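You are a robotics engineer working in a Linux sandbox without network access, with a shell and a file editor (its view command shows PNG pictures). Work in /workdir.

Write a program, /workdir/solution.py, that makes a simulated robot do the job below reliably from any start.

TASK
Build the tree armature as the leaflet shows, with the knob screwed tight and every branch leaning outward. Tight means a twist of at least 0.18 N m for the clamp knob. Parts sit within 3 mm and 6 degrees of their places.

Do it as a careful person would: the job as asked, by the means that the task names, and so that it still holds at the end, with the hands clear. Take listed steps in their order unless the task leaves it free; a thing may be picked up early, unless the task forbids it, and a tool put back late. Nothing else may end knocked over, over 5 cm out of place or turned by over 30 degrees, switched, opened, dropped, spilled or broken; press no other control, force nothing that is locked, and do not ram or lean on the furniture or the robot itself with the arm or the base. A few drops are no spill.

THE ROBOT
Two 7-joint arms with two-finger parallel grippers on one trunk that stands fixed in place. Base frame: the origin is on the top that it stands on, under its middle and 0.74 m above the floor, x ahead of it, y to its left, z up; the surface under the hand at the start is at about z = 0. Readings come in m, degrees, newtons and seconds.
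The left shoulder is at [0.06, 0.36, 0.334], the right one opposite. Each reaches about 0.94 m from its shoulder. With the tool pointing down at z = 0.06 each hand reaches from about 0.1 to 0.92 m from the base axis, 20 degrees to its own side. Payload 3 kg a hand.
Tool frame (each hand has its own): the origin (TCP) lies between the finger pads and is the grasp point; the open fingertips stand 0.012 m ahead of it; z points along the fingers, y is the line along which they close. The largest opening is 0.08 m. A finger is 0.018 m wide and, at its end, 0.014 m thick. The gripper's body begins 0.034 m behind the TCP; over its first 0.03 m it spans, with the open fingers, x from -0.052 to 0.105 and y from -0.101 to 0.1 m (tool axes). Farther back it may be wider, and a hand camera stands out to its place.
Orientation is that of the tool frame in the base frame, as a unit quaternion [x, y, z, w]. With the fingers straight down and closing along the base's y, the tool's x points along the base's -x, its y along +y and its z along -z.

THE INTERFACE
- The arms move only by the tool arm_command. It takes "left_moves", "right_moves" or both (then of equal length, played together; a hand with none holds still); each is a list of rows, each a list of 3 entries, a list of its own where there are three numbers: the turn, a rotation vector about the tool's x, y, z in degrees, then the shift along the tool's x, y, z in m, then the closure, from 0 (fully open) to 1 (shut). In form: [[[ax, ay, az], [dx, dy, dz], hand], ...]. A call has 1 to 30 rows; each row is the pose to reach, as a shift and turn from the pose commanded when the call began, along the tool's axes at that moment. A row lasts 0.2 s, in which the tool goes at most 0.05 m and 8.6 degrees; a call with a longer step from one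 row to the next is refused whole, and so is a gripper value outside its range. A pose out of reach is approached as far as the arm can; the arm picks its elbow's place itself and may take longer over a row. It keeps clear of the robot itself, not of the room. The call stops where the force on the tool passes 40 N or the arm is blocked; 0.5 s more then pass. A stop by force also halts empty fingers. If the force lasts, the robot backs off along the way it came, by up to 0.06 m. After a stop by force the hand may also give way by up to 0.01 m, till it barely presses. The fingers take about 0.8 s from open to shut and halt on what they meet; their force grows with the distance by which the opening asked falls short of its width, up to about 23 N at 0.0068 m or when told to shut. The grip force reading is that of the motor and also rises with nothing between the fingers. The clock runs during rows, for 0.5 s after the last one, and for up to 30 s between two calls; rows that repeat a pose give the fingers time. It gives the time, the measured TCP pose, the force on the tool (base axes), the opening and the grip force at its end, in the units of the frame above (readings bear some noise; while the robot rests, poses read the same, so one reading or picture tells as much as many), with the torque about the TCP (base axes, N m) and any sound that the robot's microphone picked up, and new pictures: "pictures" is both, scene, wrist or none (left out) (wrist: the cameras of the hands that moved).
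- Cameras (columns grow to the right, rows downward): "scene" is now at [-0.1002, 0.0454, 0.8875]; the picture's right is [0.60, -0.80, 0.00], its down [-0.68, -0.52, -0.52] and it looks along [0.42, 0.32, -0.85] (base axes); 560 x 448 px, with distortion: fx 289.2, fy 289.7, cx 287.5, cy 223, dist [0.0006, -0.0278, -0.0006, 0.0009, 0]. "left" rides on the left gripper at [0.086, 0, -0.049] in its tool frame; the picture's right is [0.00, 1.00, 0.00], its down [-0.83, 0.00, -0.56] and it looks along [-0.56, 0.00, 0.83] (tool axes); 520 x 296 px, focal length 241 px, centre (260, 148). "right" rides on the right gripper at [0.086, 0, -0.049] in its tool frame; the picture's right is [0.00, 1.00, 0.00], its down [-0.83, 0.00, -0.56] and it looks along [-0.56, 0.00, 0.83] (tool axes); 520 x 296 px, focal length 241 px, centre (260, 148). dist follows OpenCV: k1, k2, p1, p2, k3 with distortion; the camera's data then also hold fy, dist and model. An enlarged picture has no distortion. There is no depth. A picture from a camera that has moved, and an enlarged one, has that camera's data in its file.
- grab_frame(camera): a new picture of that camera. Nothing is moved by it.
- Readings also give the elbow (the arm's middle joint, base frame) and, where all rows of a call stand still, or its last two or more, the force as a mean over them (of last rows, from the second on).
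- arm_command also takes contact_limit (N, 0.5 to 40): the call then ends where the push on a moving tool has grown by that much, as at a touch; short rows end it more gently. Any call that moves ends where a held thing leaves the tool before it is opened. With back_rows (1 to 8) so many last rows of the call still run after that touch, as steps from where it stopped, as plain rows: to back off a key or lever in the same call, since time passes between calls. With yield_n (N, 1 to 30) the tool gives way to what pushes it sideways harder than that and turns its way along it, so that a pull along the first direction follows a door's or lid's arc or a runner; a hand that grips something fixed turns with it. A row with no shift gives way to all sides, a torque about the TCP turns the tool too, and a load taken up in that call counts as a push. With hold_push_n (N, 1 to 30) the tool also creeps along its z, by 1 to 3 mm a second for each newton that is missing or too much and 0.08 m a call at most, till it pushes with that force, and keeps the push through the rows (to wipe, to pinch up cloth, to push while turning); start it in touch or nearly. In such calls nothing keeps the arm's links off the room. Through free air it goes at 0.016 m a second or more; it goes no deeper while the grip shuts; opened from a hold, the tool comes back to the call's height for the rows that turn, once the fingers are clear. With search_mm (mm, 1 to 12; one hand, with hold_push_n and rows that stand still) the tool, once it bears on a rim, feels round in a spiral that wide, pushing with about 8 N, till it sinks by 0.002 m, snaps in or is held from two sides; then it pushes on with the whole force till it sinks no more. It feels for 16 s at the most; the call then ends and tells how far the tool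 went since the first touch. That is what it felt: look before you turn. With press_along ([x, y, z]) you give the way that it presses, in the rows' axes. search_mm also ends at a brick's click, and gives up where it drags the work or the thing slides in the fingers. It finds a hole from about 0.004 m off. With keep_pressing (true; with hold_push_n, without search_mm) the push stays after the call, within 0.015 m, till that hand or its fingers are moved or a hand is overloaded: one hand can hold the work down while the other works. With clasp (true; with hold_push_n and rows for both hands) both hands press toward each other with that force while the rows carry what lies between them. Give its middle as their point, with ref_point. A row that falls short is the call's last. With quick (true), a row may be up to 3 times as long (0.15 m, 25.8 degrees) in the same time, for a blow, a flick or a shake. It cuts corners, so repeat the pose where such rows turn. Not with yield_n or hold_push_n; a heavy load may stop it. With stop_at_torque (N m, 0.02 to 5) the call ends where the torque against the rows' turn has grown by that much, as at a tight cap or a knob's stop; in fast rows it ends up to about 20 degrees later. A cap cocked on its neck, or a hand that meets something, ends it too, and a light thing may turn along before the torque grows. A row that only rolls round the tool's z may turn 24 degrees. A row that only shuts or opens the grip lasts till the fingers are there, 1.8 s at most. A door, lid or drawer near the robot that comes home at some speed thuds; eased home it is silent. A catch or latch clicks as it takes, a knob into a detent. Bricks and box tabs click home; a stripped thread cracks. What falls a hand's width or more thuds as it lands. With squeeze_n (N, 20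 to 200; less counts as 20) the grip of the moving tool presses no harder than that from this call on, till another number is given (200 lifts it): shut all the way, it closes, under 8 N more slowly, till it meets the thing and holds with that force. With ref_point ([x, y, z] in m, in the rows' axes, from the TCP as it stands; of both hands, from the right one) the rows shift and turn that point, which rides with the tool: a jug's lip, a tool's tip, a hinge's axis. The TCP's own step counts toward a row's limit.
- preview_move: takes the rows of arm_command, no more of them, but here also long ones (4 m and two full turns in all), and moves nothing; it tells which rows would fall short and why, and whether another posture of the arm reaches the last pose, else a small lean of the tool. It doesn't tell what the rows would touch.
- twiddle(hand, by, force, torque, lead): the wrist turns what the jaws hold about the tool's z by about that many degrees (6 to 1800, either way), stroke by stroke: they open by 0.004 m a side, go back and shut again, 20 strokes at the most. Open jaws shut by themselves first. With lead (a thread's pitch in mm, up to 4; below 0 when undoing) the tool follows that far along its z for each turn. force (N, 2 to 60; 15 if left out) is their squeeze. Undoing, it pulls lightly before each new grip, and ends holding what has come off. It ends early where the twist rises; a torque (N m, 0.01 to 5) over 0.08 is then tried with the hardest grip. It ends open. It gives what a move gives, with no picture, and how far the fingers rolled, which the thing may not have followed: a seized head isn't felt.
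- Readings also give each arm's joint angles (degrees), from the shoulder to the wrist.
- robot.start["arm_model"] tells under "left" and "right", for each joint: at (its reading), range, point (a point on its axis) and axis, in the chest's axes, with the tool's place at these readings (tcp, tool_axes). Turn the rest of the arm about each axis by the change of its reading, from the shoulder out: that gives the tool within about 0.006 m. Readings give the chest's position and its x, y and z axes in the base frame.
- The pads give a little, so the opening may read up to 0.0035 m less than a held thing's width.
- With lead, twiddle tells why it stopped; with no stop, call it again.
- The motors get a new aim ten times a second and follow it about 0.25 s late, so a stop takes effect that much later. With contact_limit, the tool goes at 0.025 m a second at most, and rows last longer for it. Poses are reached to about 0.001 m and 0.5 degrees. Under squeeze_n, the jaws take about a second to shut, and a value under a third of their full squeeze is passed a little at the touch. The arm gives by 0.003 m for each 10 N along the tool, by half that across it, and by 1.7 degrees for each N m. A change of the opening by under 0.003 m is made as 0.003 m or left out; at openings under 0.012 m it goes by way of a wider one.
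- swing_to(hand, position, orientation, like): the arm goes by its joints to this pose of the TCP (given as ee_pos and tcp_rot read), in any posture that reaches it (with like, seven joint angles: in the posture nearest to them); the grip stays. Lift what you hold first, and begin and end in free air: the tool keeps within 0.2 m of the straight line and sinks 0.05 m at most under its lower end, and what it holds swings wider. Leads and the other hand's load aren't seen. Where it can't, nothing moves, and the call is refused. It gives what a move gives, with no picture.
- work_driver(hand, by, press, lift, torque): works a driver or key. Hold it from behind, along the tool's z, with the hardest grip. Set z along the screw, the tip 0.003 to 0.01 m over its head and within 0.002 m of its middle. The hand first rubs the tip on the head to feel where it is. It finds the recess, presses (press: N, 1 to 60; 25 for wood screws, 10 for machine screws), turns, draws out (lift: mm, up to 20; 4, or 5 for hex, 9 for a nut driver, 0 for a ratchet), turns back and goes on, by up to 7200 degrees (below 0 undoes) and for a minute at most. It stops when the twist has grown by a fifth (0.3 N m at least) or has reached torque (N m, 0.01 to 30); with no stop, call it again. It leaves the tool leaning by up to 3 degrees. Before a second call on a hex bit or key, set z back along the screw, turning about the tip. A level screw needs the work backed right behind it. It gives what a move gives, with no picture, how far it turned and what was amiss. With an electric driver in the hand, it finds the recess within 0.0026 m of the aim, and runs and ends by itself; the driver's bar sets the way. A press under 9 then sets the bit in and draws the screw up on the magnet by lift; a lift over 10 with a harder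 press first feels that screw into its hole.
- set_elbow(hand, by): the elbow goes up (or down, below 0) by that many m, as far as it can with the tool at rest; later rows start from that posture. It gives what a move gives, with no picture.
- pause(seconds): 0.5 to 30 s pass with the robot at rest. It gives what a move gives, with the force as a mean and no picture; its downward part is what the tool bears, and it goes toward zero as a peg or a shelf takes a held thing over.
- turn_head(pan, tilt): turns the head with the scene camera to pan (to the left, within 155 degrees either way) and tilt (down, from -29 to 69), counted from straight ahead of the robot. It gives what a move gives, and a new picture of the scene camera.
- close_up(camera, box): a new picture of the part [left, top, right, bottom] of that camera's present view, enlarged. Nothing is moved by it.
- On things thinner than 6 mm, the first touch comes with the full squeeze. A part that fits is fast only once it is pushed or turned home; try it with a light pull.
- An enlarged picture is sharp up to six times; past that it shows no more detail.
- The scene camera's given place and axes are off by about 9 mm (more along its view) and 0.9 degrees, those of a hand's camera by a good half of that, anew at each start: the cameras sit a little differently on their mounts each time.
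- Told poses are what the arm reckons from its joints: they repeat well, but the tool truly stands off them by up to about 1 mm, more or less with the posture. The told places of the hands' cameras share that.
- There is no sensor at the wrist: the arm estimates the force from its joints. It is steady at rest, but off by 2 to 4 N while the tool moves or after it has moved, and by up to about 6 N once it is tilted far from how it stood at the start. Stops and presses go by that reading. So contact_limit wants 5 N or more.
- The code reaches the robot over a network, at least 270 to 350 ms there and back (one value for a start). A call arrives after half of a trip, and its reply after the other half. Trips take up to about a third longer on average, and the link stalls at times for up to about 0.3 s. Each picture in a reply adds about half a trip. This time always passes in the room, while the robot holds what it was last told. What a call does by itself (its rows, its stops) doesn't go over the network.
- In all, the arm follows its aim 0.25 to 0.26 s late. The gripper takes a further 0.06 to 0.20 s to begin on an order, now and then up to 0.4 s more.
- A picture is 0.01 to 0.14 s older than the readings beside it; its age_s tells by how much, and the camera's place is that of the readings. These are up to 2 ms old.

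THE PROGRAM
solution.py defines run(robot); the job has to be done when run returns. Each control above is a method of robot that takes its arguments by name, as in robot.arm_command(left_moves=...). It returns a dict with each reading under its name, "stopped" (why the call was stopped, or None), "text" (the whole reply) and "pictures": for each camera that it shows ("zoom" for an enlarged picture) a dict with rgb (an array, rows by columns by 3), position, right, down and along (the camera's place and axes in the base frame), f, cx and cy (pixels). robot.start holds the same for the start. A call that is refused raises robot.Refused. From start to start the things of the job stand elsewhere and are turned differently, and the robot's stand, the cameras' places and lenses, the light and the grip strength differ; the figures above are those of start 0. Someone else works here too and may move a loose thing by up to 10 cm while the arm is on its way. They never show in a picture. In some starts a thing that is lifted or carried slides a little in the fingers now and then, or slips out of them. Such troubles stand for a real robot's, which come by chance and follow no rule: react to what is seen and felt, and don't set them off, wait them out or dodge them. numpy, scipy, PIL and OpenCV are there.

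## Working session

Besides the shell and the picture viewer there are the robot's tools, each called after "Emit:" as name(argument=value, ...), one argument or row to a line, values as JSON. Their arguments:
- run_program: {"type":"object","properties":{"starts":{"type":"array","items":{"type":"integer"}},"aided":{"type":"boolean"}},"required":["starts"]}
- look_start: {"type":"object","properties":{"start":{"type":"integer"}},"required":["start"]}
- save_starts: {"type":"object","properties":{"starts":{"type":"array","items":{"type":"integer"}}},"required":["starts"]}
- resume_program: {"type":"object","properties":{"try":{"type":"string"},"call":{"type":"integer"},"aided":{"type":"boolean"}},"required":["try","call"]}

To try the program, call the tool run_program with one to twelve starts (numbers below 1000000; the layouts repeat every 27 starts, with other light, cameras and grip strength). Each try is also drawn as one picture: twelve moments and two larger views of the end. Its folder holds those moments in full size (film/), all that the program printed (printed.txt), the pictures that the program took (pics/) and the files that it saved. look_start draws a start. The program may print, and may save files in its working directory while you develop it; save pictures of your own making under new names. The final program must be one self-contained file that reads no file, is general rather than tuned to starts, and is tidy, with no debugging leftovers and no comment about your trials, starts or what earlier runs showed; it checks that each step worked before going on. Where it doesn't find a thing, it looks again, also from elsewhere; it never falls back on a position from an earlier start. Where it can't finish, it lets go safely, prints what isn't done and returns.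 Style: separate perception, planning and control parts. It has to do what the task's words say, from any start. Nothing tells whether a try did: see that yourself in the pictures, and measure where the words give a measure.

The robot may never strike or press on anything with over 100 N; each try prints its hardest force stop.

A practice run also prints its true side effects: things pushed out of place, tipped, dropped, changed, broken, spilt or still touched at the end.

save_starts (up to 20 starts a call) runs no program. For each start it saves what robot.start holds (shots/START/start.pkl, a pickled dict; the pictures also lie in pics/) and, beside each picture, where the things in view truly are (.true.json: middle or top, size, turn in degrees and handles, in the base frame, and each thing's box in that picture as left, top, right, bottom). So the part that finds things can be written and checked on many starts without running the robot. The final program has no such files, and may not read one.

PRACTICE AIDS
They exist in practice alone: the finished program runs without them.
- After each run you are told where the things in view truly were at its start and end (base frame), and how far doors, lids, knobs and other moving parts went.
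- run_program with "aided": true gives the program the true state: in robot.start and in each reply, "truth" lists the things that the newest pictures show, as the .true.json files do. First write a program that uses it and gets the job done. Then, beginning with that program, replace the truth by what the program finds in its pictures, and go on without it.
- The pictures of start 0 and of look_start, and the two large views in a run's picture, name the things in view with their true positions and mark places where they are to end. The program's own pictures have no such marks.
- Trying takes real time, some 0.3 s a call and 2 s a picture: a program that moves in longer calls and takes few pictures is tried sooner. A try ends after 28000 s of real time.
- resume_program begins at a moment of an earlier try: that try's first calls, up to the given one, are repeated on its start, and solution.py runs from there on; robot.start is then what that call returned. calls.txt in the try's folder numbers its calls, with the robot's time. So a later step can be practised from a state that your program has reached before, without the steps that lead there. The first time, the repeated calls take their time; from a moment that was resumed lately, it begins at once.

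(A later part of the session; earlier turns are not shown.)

```bash
cd /workdir && cat src/d1_kinematics.py src/d2_planner.py
```

```text
# ------------------------------------------------------------------ planning

def angle_about(axis, u, v):
    """The angle that turns u towards v about the axis."""
    return np.arctan2(np.cross(u, v) @ axis, (u * v).sum(-1) - (u @ axis) * (v @ axis))


def two_angles(a, b, u, v, branch):
    """Angles about a and b such that turning u about b, then about a, gives v."""
    ab, normal = a @ b, np.cross(a, b)
    middle = (((v @ a) - ab * (u @ b))[:, None] * a + ((u @ b) - ab * (v @ a))[:, None] * b) / (1 - ab ** 2)
    with np.errstate(invalid='ignore'):
        middle += (branch * np.sqrt((u * u).sum(-1) - (middle * middle).sum(-1)))[:, None] * unit(normal)
    return angle_about(a, middle, v), angle_about(b, u, middle)


def rotate(rotations, vectors):
    return (rotations @ vectors[..., None])[..., 0]


class Kinematics:
    """An arm with a ball shoulder and crossing wrist axes. Joint angles are in degrees."""

    def __init__(self, start, side):
        model = start['arm_model'][side]
        chest = frame(1000 * np.array(start['chest position']), np.array(start['chest axes']).T)
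        axes = Rotation.from_matrix(np.array(model['tool_axes']).T).as_matrix()
        self.rest = np.array(model['at'], float)
        self.low, self.high = np.array(model['range'], float).T
        self.points = apply(chest, 1000 * np.array(model['point']))
        self.axes = unit(np.array(model['axis']) @ chest[:3, :3].T)
        self.tool = chest @ frame(1000 * np.array(model['tcp']), axes)
        self.shoulder = self.points[0]

    def forward(self, postures):
        """Joint points (n, 7, 3) and tool poses (n, 4, 4) of several postures."""
        angles = np.radians(np.atleast_2d(postures) - self.rest)
        poses = np.tile(np.eye(4), (len(angles), 1, 1))
        joints = []
        for axis, point, angle in zip(self.axes, self.points, angles.T):
            joints.append(poses[:, :3, :3] @ point + poses[:, :3, 3])
            poses[:, :3, :3] = poses[:, :3, :3] @ spin(axis, angle)
            poses[:, :3, 3] = joints[-1] - poses[:, :3, :3] @ point
        return np.stack(joints, 1), poses @ self.tool

    def postures(self, goal):
        """All postures that reach a tool pose, swept over the angle of the last joint."""
        a, (shoulder, _, _, elbow, wrist, _, flange) = self.axes, self.points
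        rolls = np.radians(np.arange(self.low[6], self.high[6], 2.0) - self.rest[6])
        q7, wrist_side, shoulder_side = (g.ravel() for g in np.meshgrid(rolls, (1, -1), (1, -1)))
        change = goal @ inverse(self.tool)
        whole = change[:3, :3] @ spin(a[6], -q7)
        reach = apply(change, flange) + whole @ (wrist - flange) - shoulder
        fore, upper = wrist - elbow, shoulder - elbow
        lengths = np.linalg.norm(fore), np.linalg.norm(upper)
        with np.errstate(invalid='ignore'):
            bend = np.arccos((fore @ fore + upper @ upper - (reach * reach).sum(-1)) / (2 * np.prod(lengths)))
        folded = angle_about(a[3], fore, upper)
        q4 = folded - np.sign(folded) * bend
        back = rotate(whole.transpose(0, 2, 1), -reach)
        q5, q6 = two_angles(a[4], a[5], back, spin(a[3], -q4) @ upper - fore, wrist_side)
        ball = whole @ (spin(a[3], q4) @ spin(a[4], q5) @ spin(a[5], q6)).transpose(0, 2, 1)
        q1, q2 = two_angles(a[0], a[1], np.tile(a[2], (len(q7), 1)), ball @ a[2], shoulder_side)
        last = (spin(a[0], q1) @ spin(a[1], q2)).transpose(0, 2, 1) @ ball
        q3 = angle_about(a[2], a[1], last @ a[1])
        found = np.degrees(np.c_[q1, q2, q3, q4, q5, q6, q7]) + self.rest
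        found = (found - self.low) % 360 + self.low
        return found[((found > self.low + 2) & (found < self.high - 2)).all(1)]

    def strain(self, postures):
        """How awkward postures are: near a joint's limit, twisted, or with the arm stretched."""
        margin = np.minimum(postures - self.low, self.high - postures)
        margin[:, 3] = np.minimum(2 * margin[:, 3], postures[:, 3] - 30)
        twist = (postures[:, 2] / 90) ** 2 + (postures[:, 4] / 70) ** 2
        return 3 * (np.maximum(1 - margin / 22, 0) ** 2).sum(1) + twist



TILTS = (0, 15, 30, 45, 60)
HOVER = 80
TRAVEL_HEIGHT = 305
LINK_RADIUS = 75
TABLE = Thing('table', Kind(Shape()), None, np.eye(4))
HEAD_POLE = np.array([(0, 0, z, 70) for z in range(0, 900, 80)])


def hand_balls(tool, opening):
    """Balls (centre and radius) that fill a gripper with its camera and wrist."""
    finger = ((4, 8), (10, 8), (4, 0), (10, 0), (11, -8), (4, -12), (15, -16), (19, -24), (6, -24), (22, -30))
    balls = [(x, side * (opening / 2 + out), z, 4) for side in (1, -1) for out, z in finger for x in (-5, 5)]
    balls += [(x, y, -45, 11) for x in (-11, 11) for y in range(-90, 91, 12)]
    balls += [(0, y, z, 25) for y in range(-78, 79, 26) for z in (-65, -90)]
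    balls += [(87, 0, -49, 19), (55, 0, -75, 12), (-37, 0, -63, 16), (-37, 0, -80, 16)]
    balls += [(0, 0, -135, 50), (0, 0, -200, 55)]
    balls = np.array(balls)
    return np.c_[apply(tool, balls[:, :3]), balls[:, 3]]


def link_balls(kinematics, postures):
    """Balls along the upper arm and the forearm, for each posture."""
    joints = kinematics.forward(postures)[0]
    spans = [(0, 3, 0.5), (0, 3, 1), (3, 4, 0.25), (3, 4, 0.5), (3, 4, 0.75), (3, 4, 1)]
    centres = np.stack([joints[:, a] + (joints[:, b] - joints[:, a]) * share for a, b, share in spans], 1)
    return np.dstack([centres, np.full(centres.shape[:2], LINK_RADIUS)])


def base_balls(kinematics):
    x, y, z = kinematics.shoulder
    return np.array([(x, y, 50, 95), (x, y, 130, 78), (x, y, 220, 85), (x, y, z, 130)])


def ball_gaps(balls, others):
    """How far each ball is from the nearest of the other balls."""
    return (np.linalg.norm(balls[:, None, :3] - others[:, :3], axis=2) - others[:, 3]).min(1) - balls[:, 3]


def thing_gaps(balls, things):
    """How far each ball is from the nearest of the things."""
    gaps = np.full(len(balls), np.inf)
    for thing in things:
        near = np.linalg.norm(balls[:, :3] - thing.middle, axis=1) < thing.shape.radius + balls[:, 3] + 30
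        if near.any():
            gaps[near] = np.minimum(gaps[near], thing.gap(balls[near, :3]))
    return gaps - balls[:, 3]


def crowding(gap, wanted):
    return np.where(gap > 0, 4 * np.maximum(1 - gap / wanted, 0) ** 2, np.inf)


def table_grid(xs, ys):
    return level(np.array(list(itertools.product(xs, ys))), 0.0)


def outline_of(points):
    return cv2.convexHull(np.array(points, np.float32)[:, :2].round(1))[:, 0].astype(float)


def footprint(thing):
    """Points along a thing's outline, just above the table."""
    hull = outline_of(thing.corners)
    sides = [np.linspace(a, b, int(np.linalg.norm(b - a) / 12) + 2) for a, b in zip(hull, np.roll(hull, 1, 0))]
    return level(np.vstack(sides), 8)


class Step:
    """A part's way onto its carrier.

    `seats` are its possible final poses in the carrier's frame. It can first touch at
    `entry` above the seat, is sighted from `view` above that and let go at `release`.
    """

    def __init__(self, part, carrier, seats, entry, view, release=0):
        self.part, self.carrier, self.seats = part, carrier, seats
        self.entry, self.hover, self.release = entry, entry + view, release

    def pose(self, seat, height):
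        return self.carrier.pose @ raised(seat, height)


def turned(seat, step):
    return [turn(Z, angle) @ seat for angle in range(0, 360, step)]


def assembly_steps(scene):
    """The leaflet's steps in their order. Each is worked out once the one before it is done."""
    def onto_post(part, height, seats=None):
        release = max(0, 127 - height - part.kind.grips[0].pose[2, 3])
        return Step(part, scene.post, seats or turned(shift(z=height), 90), 153 - height, 50, release)

    yield Step(scene.post, scene.board, turned(shift(z=25), 90), 20, 30)
    for ring, height in zip(scene.rings, (24, 40, 56)):
        yield onto_post(ring, height)
    yield onto_post(scene.lower_hub, 72)
    yield onto_post(scene.spacer, 92)
    crosswise = [seat for seat in turned(shift(z=122), 90) if abs((scene.post.pose @ seat)[1, 0]) > 0.7]
    yield onto_post(scene.upper_hub, 122, crosswise)
    yield Step(scene.knob, scene.post, turned(shift(z=149.4), 30), 3.6, 40)
    for branches, hub, radius in ((scene.long_branches, scene.lower_hub, 43),
                                  (scene.short_branches, scene.upper_hub, 26)):
        for branch, angle in zip(branches, (0, 180, 90, 270)):
            yield Step(branch, hub, [turn(Z, angle) @ shift(radius, 0, 3)], 17, 30)


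class Route:
    """A hand's way down to a pose: from the travelling height by way of a hover."""

    def __init__(self, hand, goal=None, hover=None):
        self.hand, self.goal, self.hover = hand, goal, hover
        self.cost, self.lookout, self.posture, self.grip = np.inf, None, None, None


class Planner:
    """Chooses hands, grips and postures that are within reach and clear of everything."""

    def __init__(self, scene, hands):
        self.scene, self.hands, self.failed = scene, hands, []
        self.parking, self.surroundings = {}, {hand: HEAD_POLE for hand in hands}
        for hand in hands:
            x, y, _ = hand.kinematics.shoulder
            spot_y = y + 280 if y > 0 else y + 30
            self.parking[hand] = self.station(hand, pointing_down(x + 290, spot_y, 340, 180))
        for hand, other in itertools.permutations(hands):
            parked = self.parking[other]
            self.surroundings[hand] = np.vstack([HEAD_POLE, base_balls(other.kinematics), hand_balls(parked.goal, 80),
                                                 link_balls(other.kinematics, parked.posture)[0]])

    def lookout(self, hand, pose, posture, hang):
        """The pose from which a hand travels: high up, away from the shoulders, with the wrist eased."""
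        position = np.r_[pose[:2, 3], max(pose[2, 3], TRAVEL_HEIGHT + hang)]
        for other in self.hands:
            outward = (position - other.kinematics.shoulder) * (1, 1, 0)
            position += unit(outward) * max(0, 320 - np.linalg.norm(outward))
        easing = np.clip(posture[6], hand.kinematics.low[6] + 60, hand.kinematics.high[6] - 60) - posture[6]
        return frame(position) @ turn(Z, easing) @ frame(rotation=pose[:3, :3])

    def stance(self, hand, pose, opening, things, before=None):
        """The cost of a tool pose, and the best posture for it that is akin to the one before."""
        arm, robot = hand.kinematics, self.surroundings[hand]
        balls, postures = hand_balls(pose, opening), arm.postures(pose)
        if not len(postures) or (balls[:, 2] - balls[:, 3]).min() < 1:
            return np.inf, None
        cost = 2.5 * crowding(ball_gaps(balls, np.vstack([robot, base_balls(arm)])).min(), 30)
        cost += crowding(thing_gaps(balls, things).min(), 10)
        strain = arm.strain(postures)
        unlike = 0 if before is None else (((postures - before) / 150) ** 2).sum(1)
        order = (strain + unlike).argsort()[:30]
        links = link_balls(arm, postures[order]).reshape(-1, 4)
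        gaps = np.minimum(ball_gaps(links, robot), thing_gaps(links, things)).reshape(len(order), -1).min(1)
        strain = (strain + unlike)[order] + crowding(gaps, 40)
        return cost + strain.min() / 2, postures[order[strain.argmin()]]

    def route(self, hand, goal, hover, opening, part=None, hang=12):
        """Rates the way to a tool pose and picks the posture to begin it with."""
        route, things = Route(hand, goal, hover), self.scene.known(part)
        total = sum(10 for failed in self.failed if failed.hand is hand
                    and np.abs(difference(failed.goal, goal)).max() < 10)

        def way():
            yield from (goal, hover)
            route.lookout = self.lookout(hand, hover, route.posture, hang)
            yield from (hover @ nudge(difference(hover, route.lookout) / 2), route.lookout)

        for pose in way():
            cost, route.posture = self.stance(hand, pose, opening, things, route.posture)
            total += cost
            if np.isinf(total):
                break
        route.cost = float(total)
        return route

    def station(self, hand, pose):
        return self.route(hand, pose, pose, 80)

    def placing(self, hand, grip, step):
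        """The best seat for a part that is held by this grip, and the route to it."""
        routes = [self.route(hand, step.pose(seat, step.release) @ grip.pose, step.pose(seat, step.hover) @ grip.pose,
                             grip.opening, step.part, grip.pose[2, 3]) for seat in step.seats]
        return min(zip(step.seats, routes), key=lambda pair: pair[1].cost, default=(None, Route(hand)))

    def picking(self, part, onward, tilts=TILTS):
        """The best route to a grip on a part; `onward` rates what a hand then has to do."""
        best, least = None, np.inf
        for tilt, hand, grip in itertools.product(tilts, self.hands, part.kind.grips):
            grip = grip.tilted(tilt)
            goal = part.pose @ grip.pose
            hover = raised(goal, HOVER)
            cost = grip.cost + (0 if hand.is_near(hover) else 1.5)
            if cost < least:
                route = self.route(hand, goal, hover, grip.opening, part)
                route.grip = grip
                cost += route.cost
            if cost < least:
                cost += onward(hand, grip)
            if cost < least:
                best, least = route, cost
        return best

    def dragging(self):
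        """How to drag the board to where both arms reach it well: its lane, its shift and the
        parts in the way. None if there is nothing to be gained."""
        board, (left, right) = self.scene.board, (hand.kinematics.shoulder for hand in self.hands)
        outlines = {thing: footprint(thing) for thing in self.scene.known(board) if not thing.carrier}
        shifts = table_grid(range(-260, 261, 10), range(-260, 261, 10))
        cramped = 400 - np.linalg.norm((board.pose[:3, 3] + shifts - left)[:, :2], axis=1)
        stretched = np.linalg.norm((board.pose[:3, 3] + shifts - right)[:, :2], axis=1) - 730
        costs = (np.maximum([cramped, stretched], 0) ** 2).sum(0) / 30 ** 2 + (shifts ** 2).sum(1) / 180 ** 2
        best, least = None, costs[len(costs) // 2] - 2
        for cost, offset in sorted(zip(costs, shifts), key=lambda pair: pair[0]):
            if cost > least:
                break
            lane = Thing('lane', Kind(Shape().prism(outline_of([*board.corners, *(board.corners + offset)]), 0, 20,
                                                    edges=())), None, np.eye(4))
            in_the_way = []
            for thing, points in outlines.items():
                if lane.gap(points).min() < min(12, board.gap(points).min() - 0.5):
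                    in_the_way.append(thing)
                    cost += 1.3 if thing.kind.grips else np.inf
                else:
                    cost += (max(25 - board.gap(points - offset).min(), 0) / 18) ** 2
            if cost < least:
                best, least = (lane, offset, in_the_way), cost
        return best

    def pushing(self, hand, grip, offset):
        """Rates a grip for dragging the board. Along the pads, the socket would slide."""
        board = self.scene.board
        goal = frame(offset) @ board.pose @ grip.pose
        sliding = (unit(offset) @ goal[:3, 0]) ** 2
        return self.route(hand, goal, raised(goal, HOVER), grip.opening, board).cost + 3 * sliding

    def setting_down(self, part, *keep_clear):
        """The step that puts a part on a free place among the job's things."""
        spots = table_grid(range(160, 521, 20), range(0, 721, 20))
        room = np.min([thing.gap(spots + 8 * Z) for thing in [*self.scene.known(part), *keep_clear]], axis=0)
        room = np.minimum(room - part.shape.radius, 60)
        for hand in self.hands:
            room = np.minimum(room, np.linalg.norm((spots - hand.kinematics.shoulder)[:, :2], axis=1) / 3 - 50)
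        worth, seats = room - np.linalg.norm(spots - part.pose[:3, 3], axis=1) / 30, []
        for _ in range(4):
            best = spots[worth.argmax()]
            if room[worth.argmax()] > 15:
                seats += [frame(best) @ turn(Z, heading(part.pose) + angle) for angle in range(0, 360, 90)]
            worth[np.linalg.norm(spots - best, axis=1) < 120] = -np.inf
        return Step(part, TABLE, seats, 0, HOVER)
```

```bash
cd /workdir && cat src/e_control.py src/f_job.py dev/logwrap.py dev/t_mock.py
```

```text
# ------------------------------------------------------------------- control

class Trouble(Exception):
    """Something didn't go as planned."""


class Slip(Trouble):
    """A part has left the fingers."""


class Link:
    """The connection to the robot, with its latest readings."""

    def __init__(self, robot):
        self.robot, self.reading = robot, robot.start

    def call(self, control, **arguments):
        try:
            reply = getattr(self.robot, control)(**arguments)
        except self.robot.Refused as refusal:
            raise Trouble(f'{control} was refused: {refusal}') from refusal
        if 'left_ee_pos' in reply:
            self.reading = reply
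        return reply


class Hand:
    """One arm with its gripper and camera. `aim` is the pose that it was last told to reach."""

    def __init__(self, link, side):
        self.link, self.side = link, side
        self.kinematics = Kinematics(link.reading, side)
        self.camera = Camera(link.reading['pictures'][side], self.pose)
        self.aim, self.asked_opening, self.held_width = self.pose, 80, 0

    @property
    def pose(self):
        position, rotation = (self.link.reading[self.side + name] for name in ('_ee_pos', '_tcp_rot'))
        return frame(1000 * np.array(position), Rotation.from_quat(rotation).as_matrix())

    @property
    def opening(self):
        return 1000 * self.link.reading[self.side + '_grip_width']

    @property
    def posture(self):
        return np.array(self.link.reading[self.side + '_joint angles'])

    def is_near(self, pose, reach=60, angle=35):
        away = difference(self.pose, pose)
        return np.linalg.norm(away[:3]) < reach and np.linalg.norm(away[3:]) < angle

    def moves(self, path):
        steps = [difference(self.aim, pose) for pose in path]
        rows = [[step[3:].tolist(), (step[:3] / 1000).tolist(), 1 - self.asked_opening / 80] for step in steps]
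        return {self.side + '_moves': rows}

    def can_follow(self, path):
        return 'fall short' not in self.link.call('preview_move', **self.moves(path))['text']

    def play(self, path, **options):
        """Sends poses as rows, and gives the reason if they were stopped."""
        stopped = self.link.call('arm_command', **self.moves(path), **options)['stopped']
        self.aim = path[-1] if not stopped and self.is_near(path[-1], 3.5, 2) else self.pose
        self.check_hold()
        return stopped

    def check_hold(self):
        if self.opening < self.held_width - 4:
            self.held_width = 0
            raise Slip(f'a part has slipped out of the {self.side} hand')

    def line(self, goal, stride):
        move = difference(self.aim, goal)
        count = int(max(np.linalg.norm(move[:3]) / stride, np.linalg.norm(move[3:]) / 7)) + 1
        count = min(count, 28)
        return [self.aim @ nudge(move * share) for share in np.linspace(0, 1, count + 1)[1:]]

    def glide(self, goal):
        """Goes straight through free air, and comes to rest."""
        stopped = self.play(self.line(goal, 35) + [goal] * 2)
        if stopped or not self.is_near(goal, 5, 3):
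            raise Trouble(f'the {self.side} hand fell short: {stopped}')

    def feel(self, goal, force=8):
        """Goes slowly, till it is there or meets something."""
        return self.play(self.line(goal, 5) + [goal], contact_limit=force)

    def swing(self, goal, posture):
        """Goes by the joints. With the elbow up, the tool keeps its height on the way."""
        if abs(self.posture[2]) > 30:
            self.link.call('set_elbow', hand=self.side, by=0.3)
        stopped = self.link.call('swing_to', hand=self.side, position=(goal[:3, 3] / 1000).tolist(),
                                 orientation=Rotation.from_matrix(goal[:3, :3]).as_quat().tolist(),
                                 like=posture.tolist())['stopped']
        self.aim = self.pose if stopped else goal
        self.check_hold()
        if stopped:
            raise Trouble(f'the {self.side} arm was stopped: {stopped}')

    def set_jaws(self, opening):
        self.asked_opening, self.held_width = float(opening), 0
        self.play([self.aim] * 3)

    def grasp(self, width):
        """Shuts the jaws, and tells whether they have met something that wide."""
        self.set_jaws(0)
        if abs(self.opening + 1 - width) < 3.5:
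            self.held_width = self.opening
        return self.held_width > 0

    def screw(self, lead, torque):
        """Turns what is between the jaws clockwise, and tells whether it reached the torque."""
        stopped = self.link.call('twiddle', hand=self.side, by=1800, lead=lead, torque=torque)['stopped']
        self.aim, self.asked_opening = self.pose, self.opening
        return 'torque asked' in (stopped or '')

    def look(self, points=None):
        """Takes a picture without distortion, enlarged round the points if any are given."""
        reply = self.link.call('close_up', camera=self.side, box=self.camera.box(self.pose, points))
        return View(reply['pictures']['zoom'], self.camera, self.pose, self.opening)


# ----------------------------------------------------------------------- job

STATIONS = [('right', 370, 40, -90), ('right', 370, 40, 180), ('right', 370, 40, 0),
            ('left', 400, 430, 90), ('left', 400, 430, 180), ('left', 400, 430, -90), ('left', 400, 430, 0)]
MORE_STATIONS = [('left', 330, 600, 90), ('left', 330, 600, 0), ('left', 450, 250, 180), ('left', 450, 250, 0),
                 ('right', 300, 100, 0), ('right', 300, -60, 180), ('right', 450, -60, 180)]
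ON_TABLE_SLACK = (3, 3, 1, 0.1, 0.1, 3)
POST_SLACK = (0.4, 0.4, 0.4, 1.2, 1.2, 1.2)
SEATED_SLACK = (0.7, 0.7, 0.8, 1.5, 1.5, 2.5)
HELD_SLACK = (1.5, 0.8, 2, 0.7, 2.5, 2)
RETRY_OFFSETS = [(0, 0), (0, 0), (1.2, 0), (-1.2, 0), (0, 1.2), (0, -1.2)]


class Job:
    """Builds the armature step by step, and looks whether each step has worked."""

    def __init__(self, robot):
        link = Link(robot)
        self.hands = {side: Hand(link, side) for side in ('left', 'right')}
        self.scene = Scene()
        self.planner = Planner(self.scene, list(self.hands.values()))

    def held_by(self, hand):
        return next((thing for thing in self.scene.things if thing.carrier is hand), None)

    def travel(self, route):
        """Brings a hand to a route's hover, with the other hand out of the way. Tells whether it got there."""
        for hand, parking in self.planner.parking.items():
            if hand is not route.hand and not hand.is_near(parking.goal, 10, 10) and not self.follow(parking):
                raise Trouble(f'the {hand.side} hand does not get out of the way')
        return self.follow(route)

    def follow(self, route):
        hand, load = route.hand, self.held_by(route.hand)
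        if np.isinf(route.cost):
            return False
        try:
            if not hand.is_near(route.hover):
                hang = hand.pose[2, 3] - load.corners[:, 2].min() if load else 12
                hand.glide(self.planner.lookout(hand, hand.pose, hand.posture, hang))
                hand.swing(route.lookout, route.posture)
            if hand.can_follow([route.hover, route.goal]):
                hand.glide(route.hover)
                return True
        except Slip:
            raise
        except Trouble as trouble:
            print(trouble)
        self.planner.failed.append(route)
        return False

    def views_from(self, stations):
        for side, x, y, yaw in stations:
            hand = self.hands[side]
            if self.travel(self.planner.station(hand, pointing_down(x, y, 320, yaw))):
                yield hand.look()

    def survey(self):
        views = list(self.views_from(STATIONS))
        self.scene.calibrate(views)
        self.search(views, MORE_STATIONS)

    def search(self, views=(), stations=STATIONS + MORE_STATIONS):
        """Looks from one place after another till nothing is missing."""
        views, more = list(views), self.views_from(stations)
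        while self.scene.missing():
            view = next(more, None)
            if view is None:
                self.scene.find(views, 0.45)
                break
            views.append(view)
            self.scene.find(views, 0.7)
        if self.scene.missing():
            raise Trouble('not found: ' + ', '.join(thing.name for thing in self.scene.missing()))

    def sight(self, hand, thing, focus=None):
        """Finds a thing exactly, from the one on the table upwards. Tells whether it was there."""
        scene, root = self.scene, thing.root
        chain = [link for link in (scene.post, thing) if thing.rides_on(link) and link is not root]
        root.pose = shift(*root.pose[:2, 3]) @ turn(Z, heading(root.pose))
        if not scene.refit(hand.look(root.corners), root, ON_TABLE_SLACK):
            root.lose()
            return False
        view = chain and hand.look(thing.corners if focus is None else focus)
        for link in dict.fromkeys(chain):
            if link is scene.post:
                seen = scene.refit(view, link, POST_SLACK, link.pose @ shift(z=20), whole=True)
            else:
                seen = scene.refit(view, link, SEATED_SLACK)
            if not seen:
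                return False
        return True

    def sight_load(self, hand):
        """Measures how the part sits in the fingers."""
        part = self.held_by(hand)
        view = hand.look(part.corners)
        if not any(self.scene.refit(view, part, factor * np.array(HELD_SLACK), hand.pose) for factor in (1, 3)):
            raise Trouble(f'the {part.name} is not seen in the fingers')

    def reach(self, part, onward, tilts=TILTS):
        """Brings a hand down round a part, after a close look at it."""
        seen = False
        for _ in range(10):
            self.search()
            route = self.planner.picking(part, onward, tilts)
            if route is None:
                raise Trouble(f'the {part.name} is out of reach')
            hand = route.hand
            if seen and hand.is_near(route.hover, 15):
                break
            seen = self.travel(route)
            if seen:
                hand.set_jaws(route.grip.opening)
                seen = self.sight(hand, part)
        else:
            raise Trouble(f'the {part.name} is not seen clearly')
        hand.glide(route.hover)
        hand.feel(route.goal)
        if not hand.is_near(route.goal, 2.5, 2):
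            hand.glide(route.hover)
            raise Trouble(f'the fingers did not get round the {part.name}')
        return route

    def grip(self, part, onward):
        route = self.reach(part, onward)
        hand = route.hand
        if not hand.grasp(route.grip.width):
            hand.set_jaws(route.grip.opening)
            hand.glide(route.hover)
            raise Trouble(f'the grip missed the {part.name}')
        part.hand_to(hand)
        return route

    def fetch(self, step):
        """Lifts a step's part, unless it is held already, and brings it over its seat."""
        part = step.part
        if not isinstance(part.carrier, Hand):
            route = self.grip(part, lambda hand, grip: self.planner.placing(hand, grip, step)[1].cost)
            route.hand.glide(route.hover)
        self.search()
        for _ in range(4):
            seat, route = self.planner.placing(part.carrier, Grip(inverse(part.local), part.carrier.opening), step)
            if self.travel(route):
                return route.hand, seat
        raise Trouble(f'there is no way for the {part.name} to its place')

    def let_go(self, hand, carrier, seat):
        part = self.held_by(hand)
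        hand.set_jaws(Grip(hand.pose, hand.opening + 1).opening)
        part.carrier, part.local = carrier, seat
        hand.glide(raised(hand.aim, HOVER))

    def set_down(self, part, *keep_clear):
        step = self.planner.setting_down(part, *keep_clear)
        hand, seat = self.fetch(step)
        hand.glide(step.pose(seat, 35) @ inverse(part.local))
        hand.feel(step.pose(seat, -2) @ inverse(part.local))
        self.let_go(hand, None, seat)

    def place_board(self):
        """Drags the board to where both hands can work over it."""
        board = self.scene.board
        for _ in range(8):
            self.search()
            drag = self.planner.dragging()
            if drag is None:
                return
            lane, offset, in_the_way = drag
            if in_the_way:
                self.set_down(in_the_way[0], lane)
                continue
            start = board.pose
            route = self.grip(board, lambda hand, grip: self.planner.pushing(hand, grip, offset))
            if distance(start, board.pose) < 8:
                route.hand.feel(frame(offset) @ route.hand.aim, 25)
            self.let_go(route.hand, None, board.pose)
            self.sight(route.hand, board)

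    def insert(self, hand, step, seat, offset):
        """Lowers the held part onto its seat, and tells whether it went on."""
        def tool(height):
            aim = step.pose(seat, height) @ inverse(step.part.local)
            return frame(hand.pose[:3, :2] @ offset * (1, 1, 0)) @ aim

        hand.glide(tool(step.entry + 6))
        hand.feel(tool(step.release or -2))
        if difference(step.pose(seat, step.release), step.part.pose)[2] < 2.5:
            return True
        hand.glide(raised(hand.pose, step.hover - difference(step.pose(seat, 0), step.part.pose)[2]))
        return False

    def mount(self, step):
        part = step.part
        for offset in RETRY_OFFSETS:
            hand, seat = self.fetch(step)
            focus = apply(step.pose(seat, step.entry), [(x, y, z) for x, y in rectangle(50, 50) for z in (-30, 5)])
            if not self.sight(hand, step.carrier, focus):
                continue
            self.sight_load(hand)
            if self.insert(hand, step, seat, offset):
                self.let_go(hand, step.carrier, seat)
                if not self.sight(hand, part):
                    part.lose()
                    raise Trouble(f'the {part.name} is not seen in its place')
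                return
        raise Trouble(f'the {part.name} does not go on')

    def tighten(self):
        knob = self.scene.knob
        route = self.reach(knob, lambda hand, grip: 0, tilts=(0,))
        tight = any(route.hand.screw(lead=1.25, torque=0.3) for _ in range(6))
        knob.local = shift(z=142)
        route.hand.glide(raised(route.hand.pose, HOVER))
        self.sight(route.hand, knob)
        if not tight:
            raise Trouble('the knob did not get tight')

    def attempt(self, action, *arguments):
        for tries_left in range(3, -1, -1):
            try:
                return action(*arguments)
            except Trouble as trouble:
                print(trouble)
                for hand in self.hands.values():
                    if self.held_by(hand) and not hand.held_width:
                        self.held_by(hand).lose()
                if not tries_left:
                    raise

    def inspect(self):
        hand = self.hands['right']
        for yaw in (90, 180):
            x, y = self.scene.board.pose[:2, 3] + 60 * apply(turn(Z, yaw), X)[:2]
            if self.travel(self.planner.station(hand, pointing_down(x, y, 320, yaw))):
                self.sight(hand, self.scene.post)

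    def build(self):
        self.survey()
        self.attempt(self.place_board)
        for step in assembly_steps(self.scene):
            self.attempt(self.mount, step)
            if step.part is self.scene.knob:
                self.attempt(self.tighten)
        self.inspect()

    def withdraw(self):
        """Puts down what is still held, and takes both hands clear."""
        for hand, parking in self.planner.parking.items():
            if self.held_by(hand):
                self.set_down(self.held_by(hand))
            self.follow(parking)


def run(robot):
    job = Job(robot)
    try:
        job.build()
    except Trouble as trouble:
        print(f'Not finished: {trouble}')
    job.withdraw()


# ---- development wrapper (not part of the final program)
import pickle as _pickle, traceback as _tb, time as _time
np.set_printoptions(precision=1, suppress=True, linewidth=200)
class _Log:
    def __init__(s, robot):
        s._r = robot; s.start = robot.start; s.Refused = robot.Refused; s._f = open('log.pkl', 'wb'); s._t = open('trace.txt', 'w'); s.n = -1; s.clock = 0; s._w('start', {}, robot.start)
    def say(s, *a): print('%d %.0fs' % (s.n, s.clock), *a, file=s._t, flush=True)
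    def _w(s, name, kw, r):
        if name != 'fit': s.n += 1
        if isinstance(r, dict):
            s.clock = r.get('clock', s.clock)
            r = dict(r); r['pictures'] = {k: dict(p, rgb=cv2.imencode('.png', p['rgb'], [cv2.IMWRITE_PNG_COMPRESSION, 1])[1]) for k, p in (r.get('pictures') or {}).items()}
        _pickle.dump((name, kw, r), s._f); s._f.flush()
    def __getattr__(s, name):
        def call(**kw):
            try: r = getattr(s._r, name)(**kw)
            except s.Refused as e:
                s._w(name, kw, str(e)); s.say('REFUSED', name, e); raise
            s._w(name, kw, r)
            if r.get('stopped') and not kw.get('contact_limit'): s.say('STOPPED', name, r['stopped'][:150])
            if name == 'set_elbow': s.say('  elbow', np.array(r[kw['hand'] + '_joint angles']))
            if 'fall short' in r['text']: s.say('  preview', r['text'][:200])
            for line in r['text'].split('\n'):
                if any(w in line for w in ('thud', 'click', 'crack', 'sound')): s.say('SOUND', line[:120])
            return r
        return call
def _hook(cls, name, after):
    f = getattr(cls, name)
    def g(*a, **k):
        try: r = f(*a, **k)
        except Trouble as e:
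            if not getattr(e, 'told', 0): _L.say('TROUBLE', name, e); e.told = 1
            raise
        after(r, *a, **k); return r
    setattr(cls, name, g)
def _state(h): r = h.link.reading; return 'at %s F %s w %.1f' % (h.pose[:3, 3], np.array(r[h.side + '_contact_force']), h.opening)
def _install():
    fit0 = fit; last = []
    def fit1(*a, **k): m = fit0(*a, **k); last.append(m); return m
    globals()['fit'] = fit1
    refit0 = Scene.refit
    def refit1(s, view, thing, slack, pivot=None, whole=False):
        before = thing.pose; snap = [t.pose for t in s.things]; last.clear()
        ok = refit0(s, view, thing, slack, pivot, whole); m = max(last, key=lambda m: m.support); p = before if pivot is None else pivot
        _L._w('fit', dict(n=view.n, mount=view.camera.mount, white=view.camera.white, tool=view.tool, opening=view.opening, poses=snap, thing=s.things.index(thing), slack=slack, pivot=pivot, whole=whole,
                          members=[i for i, t in enumerate(s.things) if (t.rides_on(thing) if whole else t is thing)], result=m.pose, support=m.support, held=isinstance(thing.carrier, Hand)), None)
        _L.say('  fit', 'held' if isinstance(thing.carrier, Hand) else '', thing.name, '%.2f/%d' % (m.support, m.count), difference(p, m.pose @ inverse(before) @ p), 'at', m.pose[:3, 3], '' if ok else 'FAILED'); return ok
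    Scene.refit = refit1
    def looked(v, h, *a, **k): v.n = _L.n; v.opening = h.opening
    _hook(Hand, 'look', looked)
    _hook(Hand, 'glide', lambda r, h, g, *a, **k: np.abs(difference(h.pose, g)).max() > 0.6 and _L.say('  glide err', difference(g, h.pose)))
    _hook(Hand, 'feel', lambda r, h, g, *a, **k: _L.say('  feel err', difference(g, h.pose), _state(h), (r or '')[:60]))
    _hook(Hand, 'swing', lambda r, h, g, q: np.abs(q - h.link.reading[h.side + '_joint angles']).max() > 12 and _L.say('  swing', q, h.link.reading[h.side + '_joint angles']))
    _hook(Hand, 'screw', lambda r, h, *a, **k: _L.say('  screw', r, _state(h), h.link.reading['stopped']))
    _hook(Job, 'reach', lambda r, j, p, *a, **k: _L.say('REACH', p.name, r.hand.side, 'tilt %.0f yaw %.0f cost %.1f' % (180 - lean(r.goal), heading(r.goal), r.cost), np.array(r.hand.link.reading[r.hand.side + '_joint angles'])))
    _hook(Job, 'grip', lambda r, j, p, *a, **k: _L.say('  grip', _state(r.hand), r.hand.link.reading[r.hand.side + '_gripper_force']))
    _hook(Job, 'insert', lambda r, j, h, st, seat, *a: _L.say('INSERT', st.part.name, r, a, difference(st.pose(seat, st.release), st.part.pose)))
    _hook(Hand, 'check_hold', lambda r, h: None)
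    _hook(Job, 'search', lambda r, j, *a, **k: None)
    _hook(Job, 'follow', lambda r, j, ro: r or _L.say('NOWAY', ro.hand.side, ro.cost, ro.goal is not None and ro.goal[:3, 3]))
    _hook(Job, 'mount', lambda r, j, st: _L.say('MOUNTED', st.part.name, 'wall %.0f' % (_time.time() - _T0)))
    _hook(Scene, 'find', lambda r, s, *a: _L.say('FIND', [(t.name, t.pose[:2, 3]) for t in dict.fromkeys(x[1] for x in r)], 'missing', [t.name for t in s.missing()]))
_run = run
def run(robot):
    global _L, _T0
    _T0 = _time.time(); _L = _Log(robot); _install()
    try: _run(_L)
    except Exception: _L.say(_tb.format_exc()); print(_tb.format_exc()[-100:])
    print('clock %.0f wall %.0f calls %d' % (_L.clock, _time.time() - _T0, _L.n))
from plot import *
import k,draw
class Fake:
    class Refused(Exception): pass
    def __init__(s,st): s.start=dict(st); s.st=dict(st); s.n=0
    def put(s,h,p):
        s.st=dict(s.st); s.st[h+'_ee_pos']=list(p[:3,3]/1000); s.st[h+'_tcp_rot']=list(Rotation.from_matrix(p[:3,:3]).as_quat()); s.st['stopped']=None
    def arm_command(s,**kw):
        for h in('left','right'):
            if h+'_moves' in kw:
                r=kw[h+'_moves']; assert len(r)<=30 or print('rows',len(r)) is None
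                s.put(h,tool(s.st,h)@nudge(np.r_[1000*np.array(r[-1][1]),r[-1][0]])); s.st[h+'_grip_width']=max(0.08*(1-r[-1][2]),s.w/1000 if r[-1][2]==1 else 0)
        return s.st
    def swing_to(s,hand,position,orientation,like):
        s.put(hand,frame(1000*np.array(position),Rotation.from_quat(orientation).as_matrix())); s.st[hand+'_joint angles']=like; s.sw=max(getattr(s,'sw',0),abs(like[2])); return s.st
    def preview_move(s,**kw): return dict(text="")
    def set_elbow(s,**kw): return s.st
    def twiddle(s,**kw): return dict(s.st,stopped='torque asked')
ims=[]
for s in sys.argv[1:]:
    t0=time.time(); st,sc=scene_of(s); st['pictures']=pickle.load(open('/workdir/shots/3/start.pkl','rb'))['pictures']
    F=Fake(st); F.w=0; job=Job(F); job.scene.__dict__.update(sc.__dict__); job.survey=lambda:None
    k.Hand.look=lambda s,p=None:1; k.Scene.refit=lambda *a,**kw:True
    out=[]; pl=job.planner
    def reach(part,*a,_f=job.reach,**kw):
        r=_f(part,*a,**kw); F.w=r.grip.width; out.append(' %s:%s%.0f/%.1f'%(part.name[:3],r.hand.side[0],180-lean(r.goal),r.cost)); return r
    def fetch(step,_f=job.fetch):
        h,seat=_f(step); out.append('>%.1f'%pl.placing(h,Grip(inverse(step.part.local),h.opening),step)[1].cost)
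        if step.part.kind is POST: ims.append(plot(job.scene,txt=str(int(s)%27)))
        return h,seat
    job.reach=reach; job.fetch=fetch
    try: job.build()
    except Trouble as e: out.append(' FAIL %s'%e)
    print(int(s)%27,job.scene.board.pose[:2,3],''.join(out),'%.0fs swivel %.0f'%(time.time()-t0,F.sw),flush=True)
draw.grid(ims,5)
```

```bash
cd /workdir && ls runs | tail -12; head -60 runs/017_start7/trace.txt | cut -c1-190; grep -n "screw\|twiddle" runs/017_start*/trace.txt | cut -c1-260
```

```text
014_start5
014_start8
015_start27
016_start27
017_start0
017_start1
017_start2
017_start3
017_start4
017_start6
017_start7
017_start8
43 65s FIND [('leaflet', array([621.9, 273.7])), ('holder', array([461. , 503.4])), ('large ring', array([182.5,  49.8])), ('medium ring', array([332.5,  26.1])), ('small ring', array([230.2
49 83s   fit  four-way hub 0.83/505 [-1.1 -1.2 -0.4 -0.  -0.  -0.2] at [440.5  95.5  -0.4] 
51 90s   feel err [-0.5 -0.4 -0.   0.   0.  -0.2] at [440.7  94.9  17.6] F [ 0.5  0.3 -0.1] w 54.0 
51 90s REACH four-way hub left tilt 0 yaw 146 cost 0.0 [ 33.2  26.    1.2 141.6  -2.4  12.4   3.3]
52 92s   grip at [440.7  94.9  17.7] F [0.6 0.2 0. ] w 36.3 26.5
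55 96s   glide err [ 0.6  0.1 -0.1 -0.  -0.   0.2]
57 100s   feel err [-0.7  0.3 -1.6 -0.1 -0.1  0.2] at [441.   39.3  17.7] F [-1.5  0.1  7.5] w 36.3 
60 108s   glide err [ 0.9  0.4  0.1  0.  -0.   0. ]
64 115s   glide err [-0.6 -0.   0.4 -0.   0.1  0. ]
69 123s   fit  board 0.96/228 [ 1.3  0.8 -0.6  0.  -0.  -0.1] at [293.4 274.2  -0.6] 
71 130s   feel err [-0.3 -0.  -0.  -0.  -0.1 -0.1] at [293.4 274.4  43.4] F [ 1.8 -2.4  0.1] w 44.1 
71 130s REACH board right tilt 0 yaw -84 cost 0.0 [ 57.7  46.4  13.5  95.6 -15.1  39.7 -17.6]
72 131s   grip at [293.4 274.3  43.5] F [ 2.2 -2.1  0.8] w 25.8 27.2
73 139s   feel err [ 0.2  0.4  0.3 -0.1 -0.1 -0.1] at [413.  203.9  43.1] F [ 1.1  0.8 -3.7] w 25.8 
76 143s   fit  board 0.94/228 [ 0.2  1.8 -0.2  0.1  0.   0.4] at [412.9 205.6  -0.2] 
86 159s   fit  holder 0.97/118 [-0.2 -0.6 -0.2  0.   0.   0.3] at [461.2 503.2  -0.2] 
87 159s   fit  post 0.91/125 [ 0.  -0.3 -0.2  0.2  0.2  0.3] at [456.3 386.7   4.5] 
88 162s   glide err [-0.6 -0.1  0.1  0.2  0.2  0.2]
89 166s   feel err [-0.5 -0.2  0.1  0.2  0.2  0.2] at [456.3 386.  129.4] F [-0.5 -0.8  2.7] w 32.1 
89 166s REACH post left tilt 0 yaw -178 cost 0.0 [ -5.7  -1.4   2.  156.9   0.2  24.4  -1.9]
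90 168s   grip at [456.2 386.  129.4] F [-0.5  0.7  2.1] w 16.0 27.1
96 178s   fit  board 0.89/194 [-0.7 -0.5 -0.2  0.   0.  -0.2] at [412.3 205.   -0.2] 
97 178s   fit held post 0.89/93 [-1.1 -1.3  0.5 -0.1 -0.6  0.1] at [415.5 204.9  74.3] 
99 182s   feel err [-0.6  0.2 -1.3  0.  -0.2  0.1] at [412.2 206.2 149.5] F [-0.7  0.   1.2] w 16.0 
99 182s INSERT post True ((0, 0),) [-0.1  1.  -0.8  0.2 -0.  -0.1]
102 186s   fit  board 0.95/128 [ 0.1 -0.1 -0.4  0.   0.   0.2] at [412.4 204.9  -0.4] 
103 186s   fit  post 0.93/125 [-0.1  0.4 -0.1  0.7  0.1 -0.1] at [413.1 205.1  24.5] 
103 186s MOUNTED post wall 486
109 198s   fit  large ring 0.86/148 [ 1.1  1.2 -0.1  0.   0.   2.4] at [181.4  51.9  -0.1] 
111 205s   feel err [ 0.4  0.4 -0.2  0.1 -0.1 -0. ] at [181.9  51.8  17.1] F [-2.8  0.1  2.3] w 76.4 
111 205s REACH large ring left tilt 0 yaw 36 cost 0.6 [ 68.1  17.5   0.6 164.3   1.3  -1.7 -76.3]
112 208s   grip at [181.9  51.9  17.1] F [-3.4  2.1  7.1] w 56.4 26.6
118 217s   fit  board 0.90/154 [-0.9  0.8 -1.4  0.   0.  -0.1] at [411.4 205.7  -1.4] 
119 217s   fit  post 0.70/130 [-0.1 -0.1 -0.2 -0.1  0.2 -1.2] at [411.9 205.9  23.3] 
120 217s   fit held large ring 0.92/135 [ 0.  -0.7 -0.3 -0.1  0.2  0.4] at [409.6 204.7 227.7] 
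121 220s   glide err [ 0.1 -0.6  0.1  0.2 -0.1 -0.2]
122 223s   feel err [-0.3  0.4 -0.2  0.2 -0.1 -0.2] at [412.  204.8 150.5] F [-2.6  0.3  0. ] w 56.4 
122 223s INSERT large ring True ((0, 0),) [-0.4 -0.1  0.2  0.2 -0.   0.2]
125 227s   fit  board 0.95/109 [-0.1 -0.4 -1.1  0.  -0.  -0.1] at [411.3 205.3  -1.1] 
126 227s   fit  post 0.80/149 [-0.6 -0.3 -0.1 -0.2  0.6 -0.1] at [411.4 206.3  23.6] 
126 227s   fit  large ring 0.79/103 [ 0.1  0.   0.2 -0.1  0.   1.4] at [411.2 206.   47.7] 
126 227s MOUNTED large ring wall 601
136 245s   fit  medium ring 0.95/148 [-0.4  0.3 -0.  -0.   0.   1.5] at [332.2  26.1  -0. ] 
138 253s   feel err [-0.1 -0.3  0.1  0.1  0.   0. ] at [332.3  25.8  16.9] F [0.9 0.7 1.3] w 65.9 
138 253s REACH medium ring right tilt 0 yaw -175 cost 0.1 [ 50.8  26.8   2.9 139.9  -6.   13.4  54.3]
139 255s   grip at [332.3  25.8  17. ] F [1.  0.7 1.2] w 46.9 27.1
145 264s   fit  board 0.94/108 [0.7 0.2 0.3 0.  0.  0.4] at [412.  205.6   0.3] 
146 264s   fit  post 0.89/116 [ 0.5  0.1 -0.  -0.1 -0.7  0.9] at [412.2 205.9  24.9] 
147 264s   fit held medium ring 0.94/144 [-0.3 -0.5  0.6  0.1  0.1  0.2] at [410.4 202.2 226.1] 
149 271s   feel err [ 0.1 -0.4  0.5 -0.2 -0.   0.3] at [411.5 205.3 152. ] F [2.  0.8 2. ] w 46.9 
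149 271s INSERT medium ring True ((0, 0),) [-0.3  0.  -0.5 -0.  -0.2 -0.3]
152 274s   fit  board 0.97/104 [-0.1  0.1  0.3  0.   0.  -0.1] at [411.9 205.6   0.3] 
153 274s   fit  post 0.95/192 [ 0.2  0.3  0.2 -0.8 -0.1 -0.1] at [412.1 205.7  25.1] 
153 274s   fit  medium ring 0.96/111 [-0.2 -0.1 -0.1 -0.1 -0.2 -0.1] at [412.7 205.5  64.9] 
153 274s MOUNTED medium ring wall 735
159 286s   fit  small ring 0.97/149 [ 0.4  0.3 -0.  -0.  -0.  -0.5] at [230.1 133.1  -0. ] 
161 295s   feel err [ 0.   0.7 -0.2  0.2  0.2  0.2] at [229.7 133.7  17.2] F [ 1.6 -0.4  0.7] w 55.9 
161 295s REACH small ring right tilt 0 yaw -149 cost 0.0 [ 66.8  31.2   3.5 130.2  -5.7  19.   44.8]
162 297s   grip at [229.7 133.6  17.1] F [ 1.5 -0.5  0.7] w 36.7 26.6
168 306s   fit  board 0.95/111 [ 0.9  0.9 -0.4 -0.   0.  -0.1] at [412.6 206.6  -0.4] 
runs/017_start0/trace.txt:132:298 538s REFUSED twiddle the controller broke the call off; the robot may have moved
runs/017_start0/trace.txt:133:298 538s TROUBLE screw twiddle was refused: the controller broke the call off; the robot may have moved
runs/017_start0/trace.txt:142:307 681s   screw False at [371.6 128.  190.3] F [ 0.8  0.  -0.3] w 45.3 None
runs/017_start0/trace.txt:143:308 725s STOPPED twiddle the twist at the wrist rose to the torque asked for
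runs/017_start0/trace.txt:144:308 725s   screw True at [372.4 128.3 188.4] F [ 0.1  0.7 -1.7] w 46.0 the twist at the wrist rose to the torque asked for
runs/017_start2/trace.txt:132:288 527s REFUSED twiddle the controller broke the call off; the robot may have moved
runs/017_start2/trace.txt:133:288 527s TROUBLE screw twiddle was refused: the controller broke the call off; the robot may have moved
runs/017_start2/trace.txt:141:297 673s   screw False at [403.7 164.3 188.7] F [ 0.1 -0.7  1. ] w 45.8 None
runs/017_start2/trace.txt:142:298 709s STOPPED twiddle the twist at the wrist rose to the torque asked for
runs/017_start2/trace.txt:143:298 709s   screw True at [403.1 163.8 187.3] F [ 0.8 -0.4 -0.8] w 44.3 the twist at the wrist rose to the torque asked for
runs/017_start3/trace.txt:131:290 517s REFUSED twiddle the controller broke the call off; the robot may have moved
runs/017_start3/trace.txt:132:290 517s TROUBLE screw twiddle was refused: the controller broke the call off; the robot may have moved
runs/017_start3/trace.txt:140:304 650s   screw False at [389.8 162.9 189.8] F [ 1.5 -0.9 -0.9] w 44.7 None
runs/017_start3/trace.txt:141:305 694s STOPPED twiddle the twist at the wrist rose to the torque asked for
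runs/017_start3/trace.txt:142:305 694s   screw True at [389.3 162.9 188. ] F [ 0.9 -0.2 -1.7] w 44.8 the twist at the wrist rose to the torque asked for
runs/017_start7/trace.txt:160:344 598s REFUSED twiddle the controller broke the call off; the robot may have moved
runs/017_start7/trace.txt:161:344 598s TROUBLE screw twiddle was refused: the controller broke the call off; the robot may have moved
runs/017_start7/trace.txt:172:353 741s   screw False at [411.  207.9 187.7] F [-1.7  0.3  0.3] w 44.6 None
runs/017_start7/trace.txt:173:354 775s STOPPED twiddle the twist at the wrist rose to the torque asked for
runs/017_start7/trace.txt:174:354 775s   screw True at [411.6 204.5 187.6] F [-2.2  0.   0.3] w 44.6 the twist at the wrist rose to the torque asked for
runs/017_start8/trace.txt:128:290 514s REFUSED twiddle the controller broke the call off; the robot may have moved
runs/017_start8/trace.txt:129:290 514s TROUBLE screw twiddle was refused: the controller broke the call off; the robot may have moved
runs/017_start8/trace.txt:137:299 657s   screw False at [401.3 243.2 190.4] F [ 2.7  2.5 -2. ] w 44.8 None
runs/017_start8/trace.txt:138:300 681s STOPPED twiddle the twist at the wrist rose to the torque asked for
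runs/017_start8/trace.txt:139:300 681s   screw True at [401.8 244.5 189.7] F [ 1.8  0.9 -1.7] w 44.8 the twist at the wrist rose to the torque asked for
```

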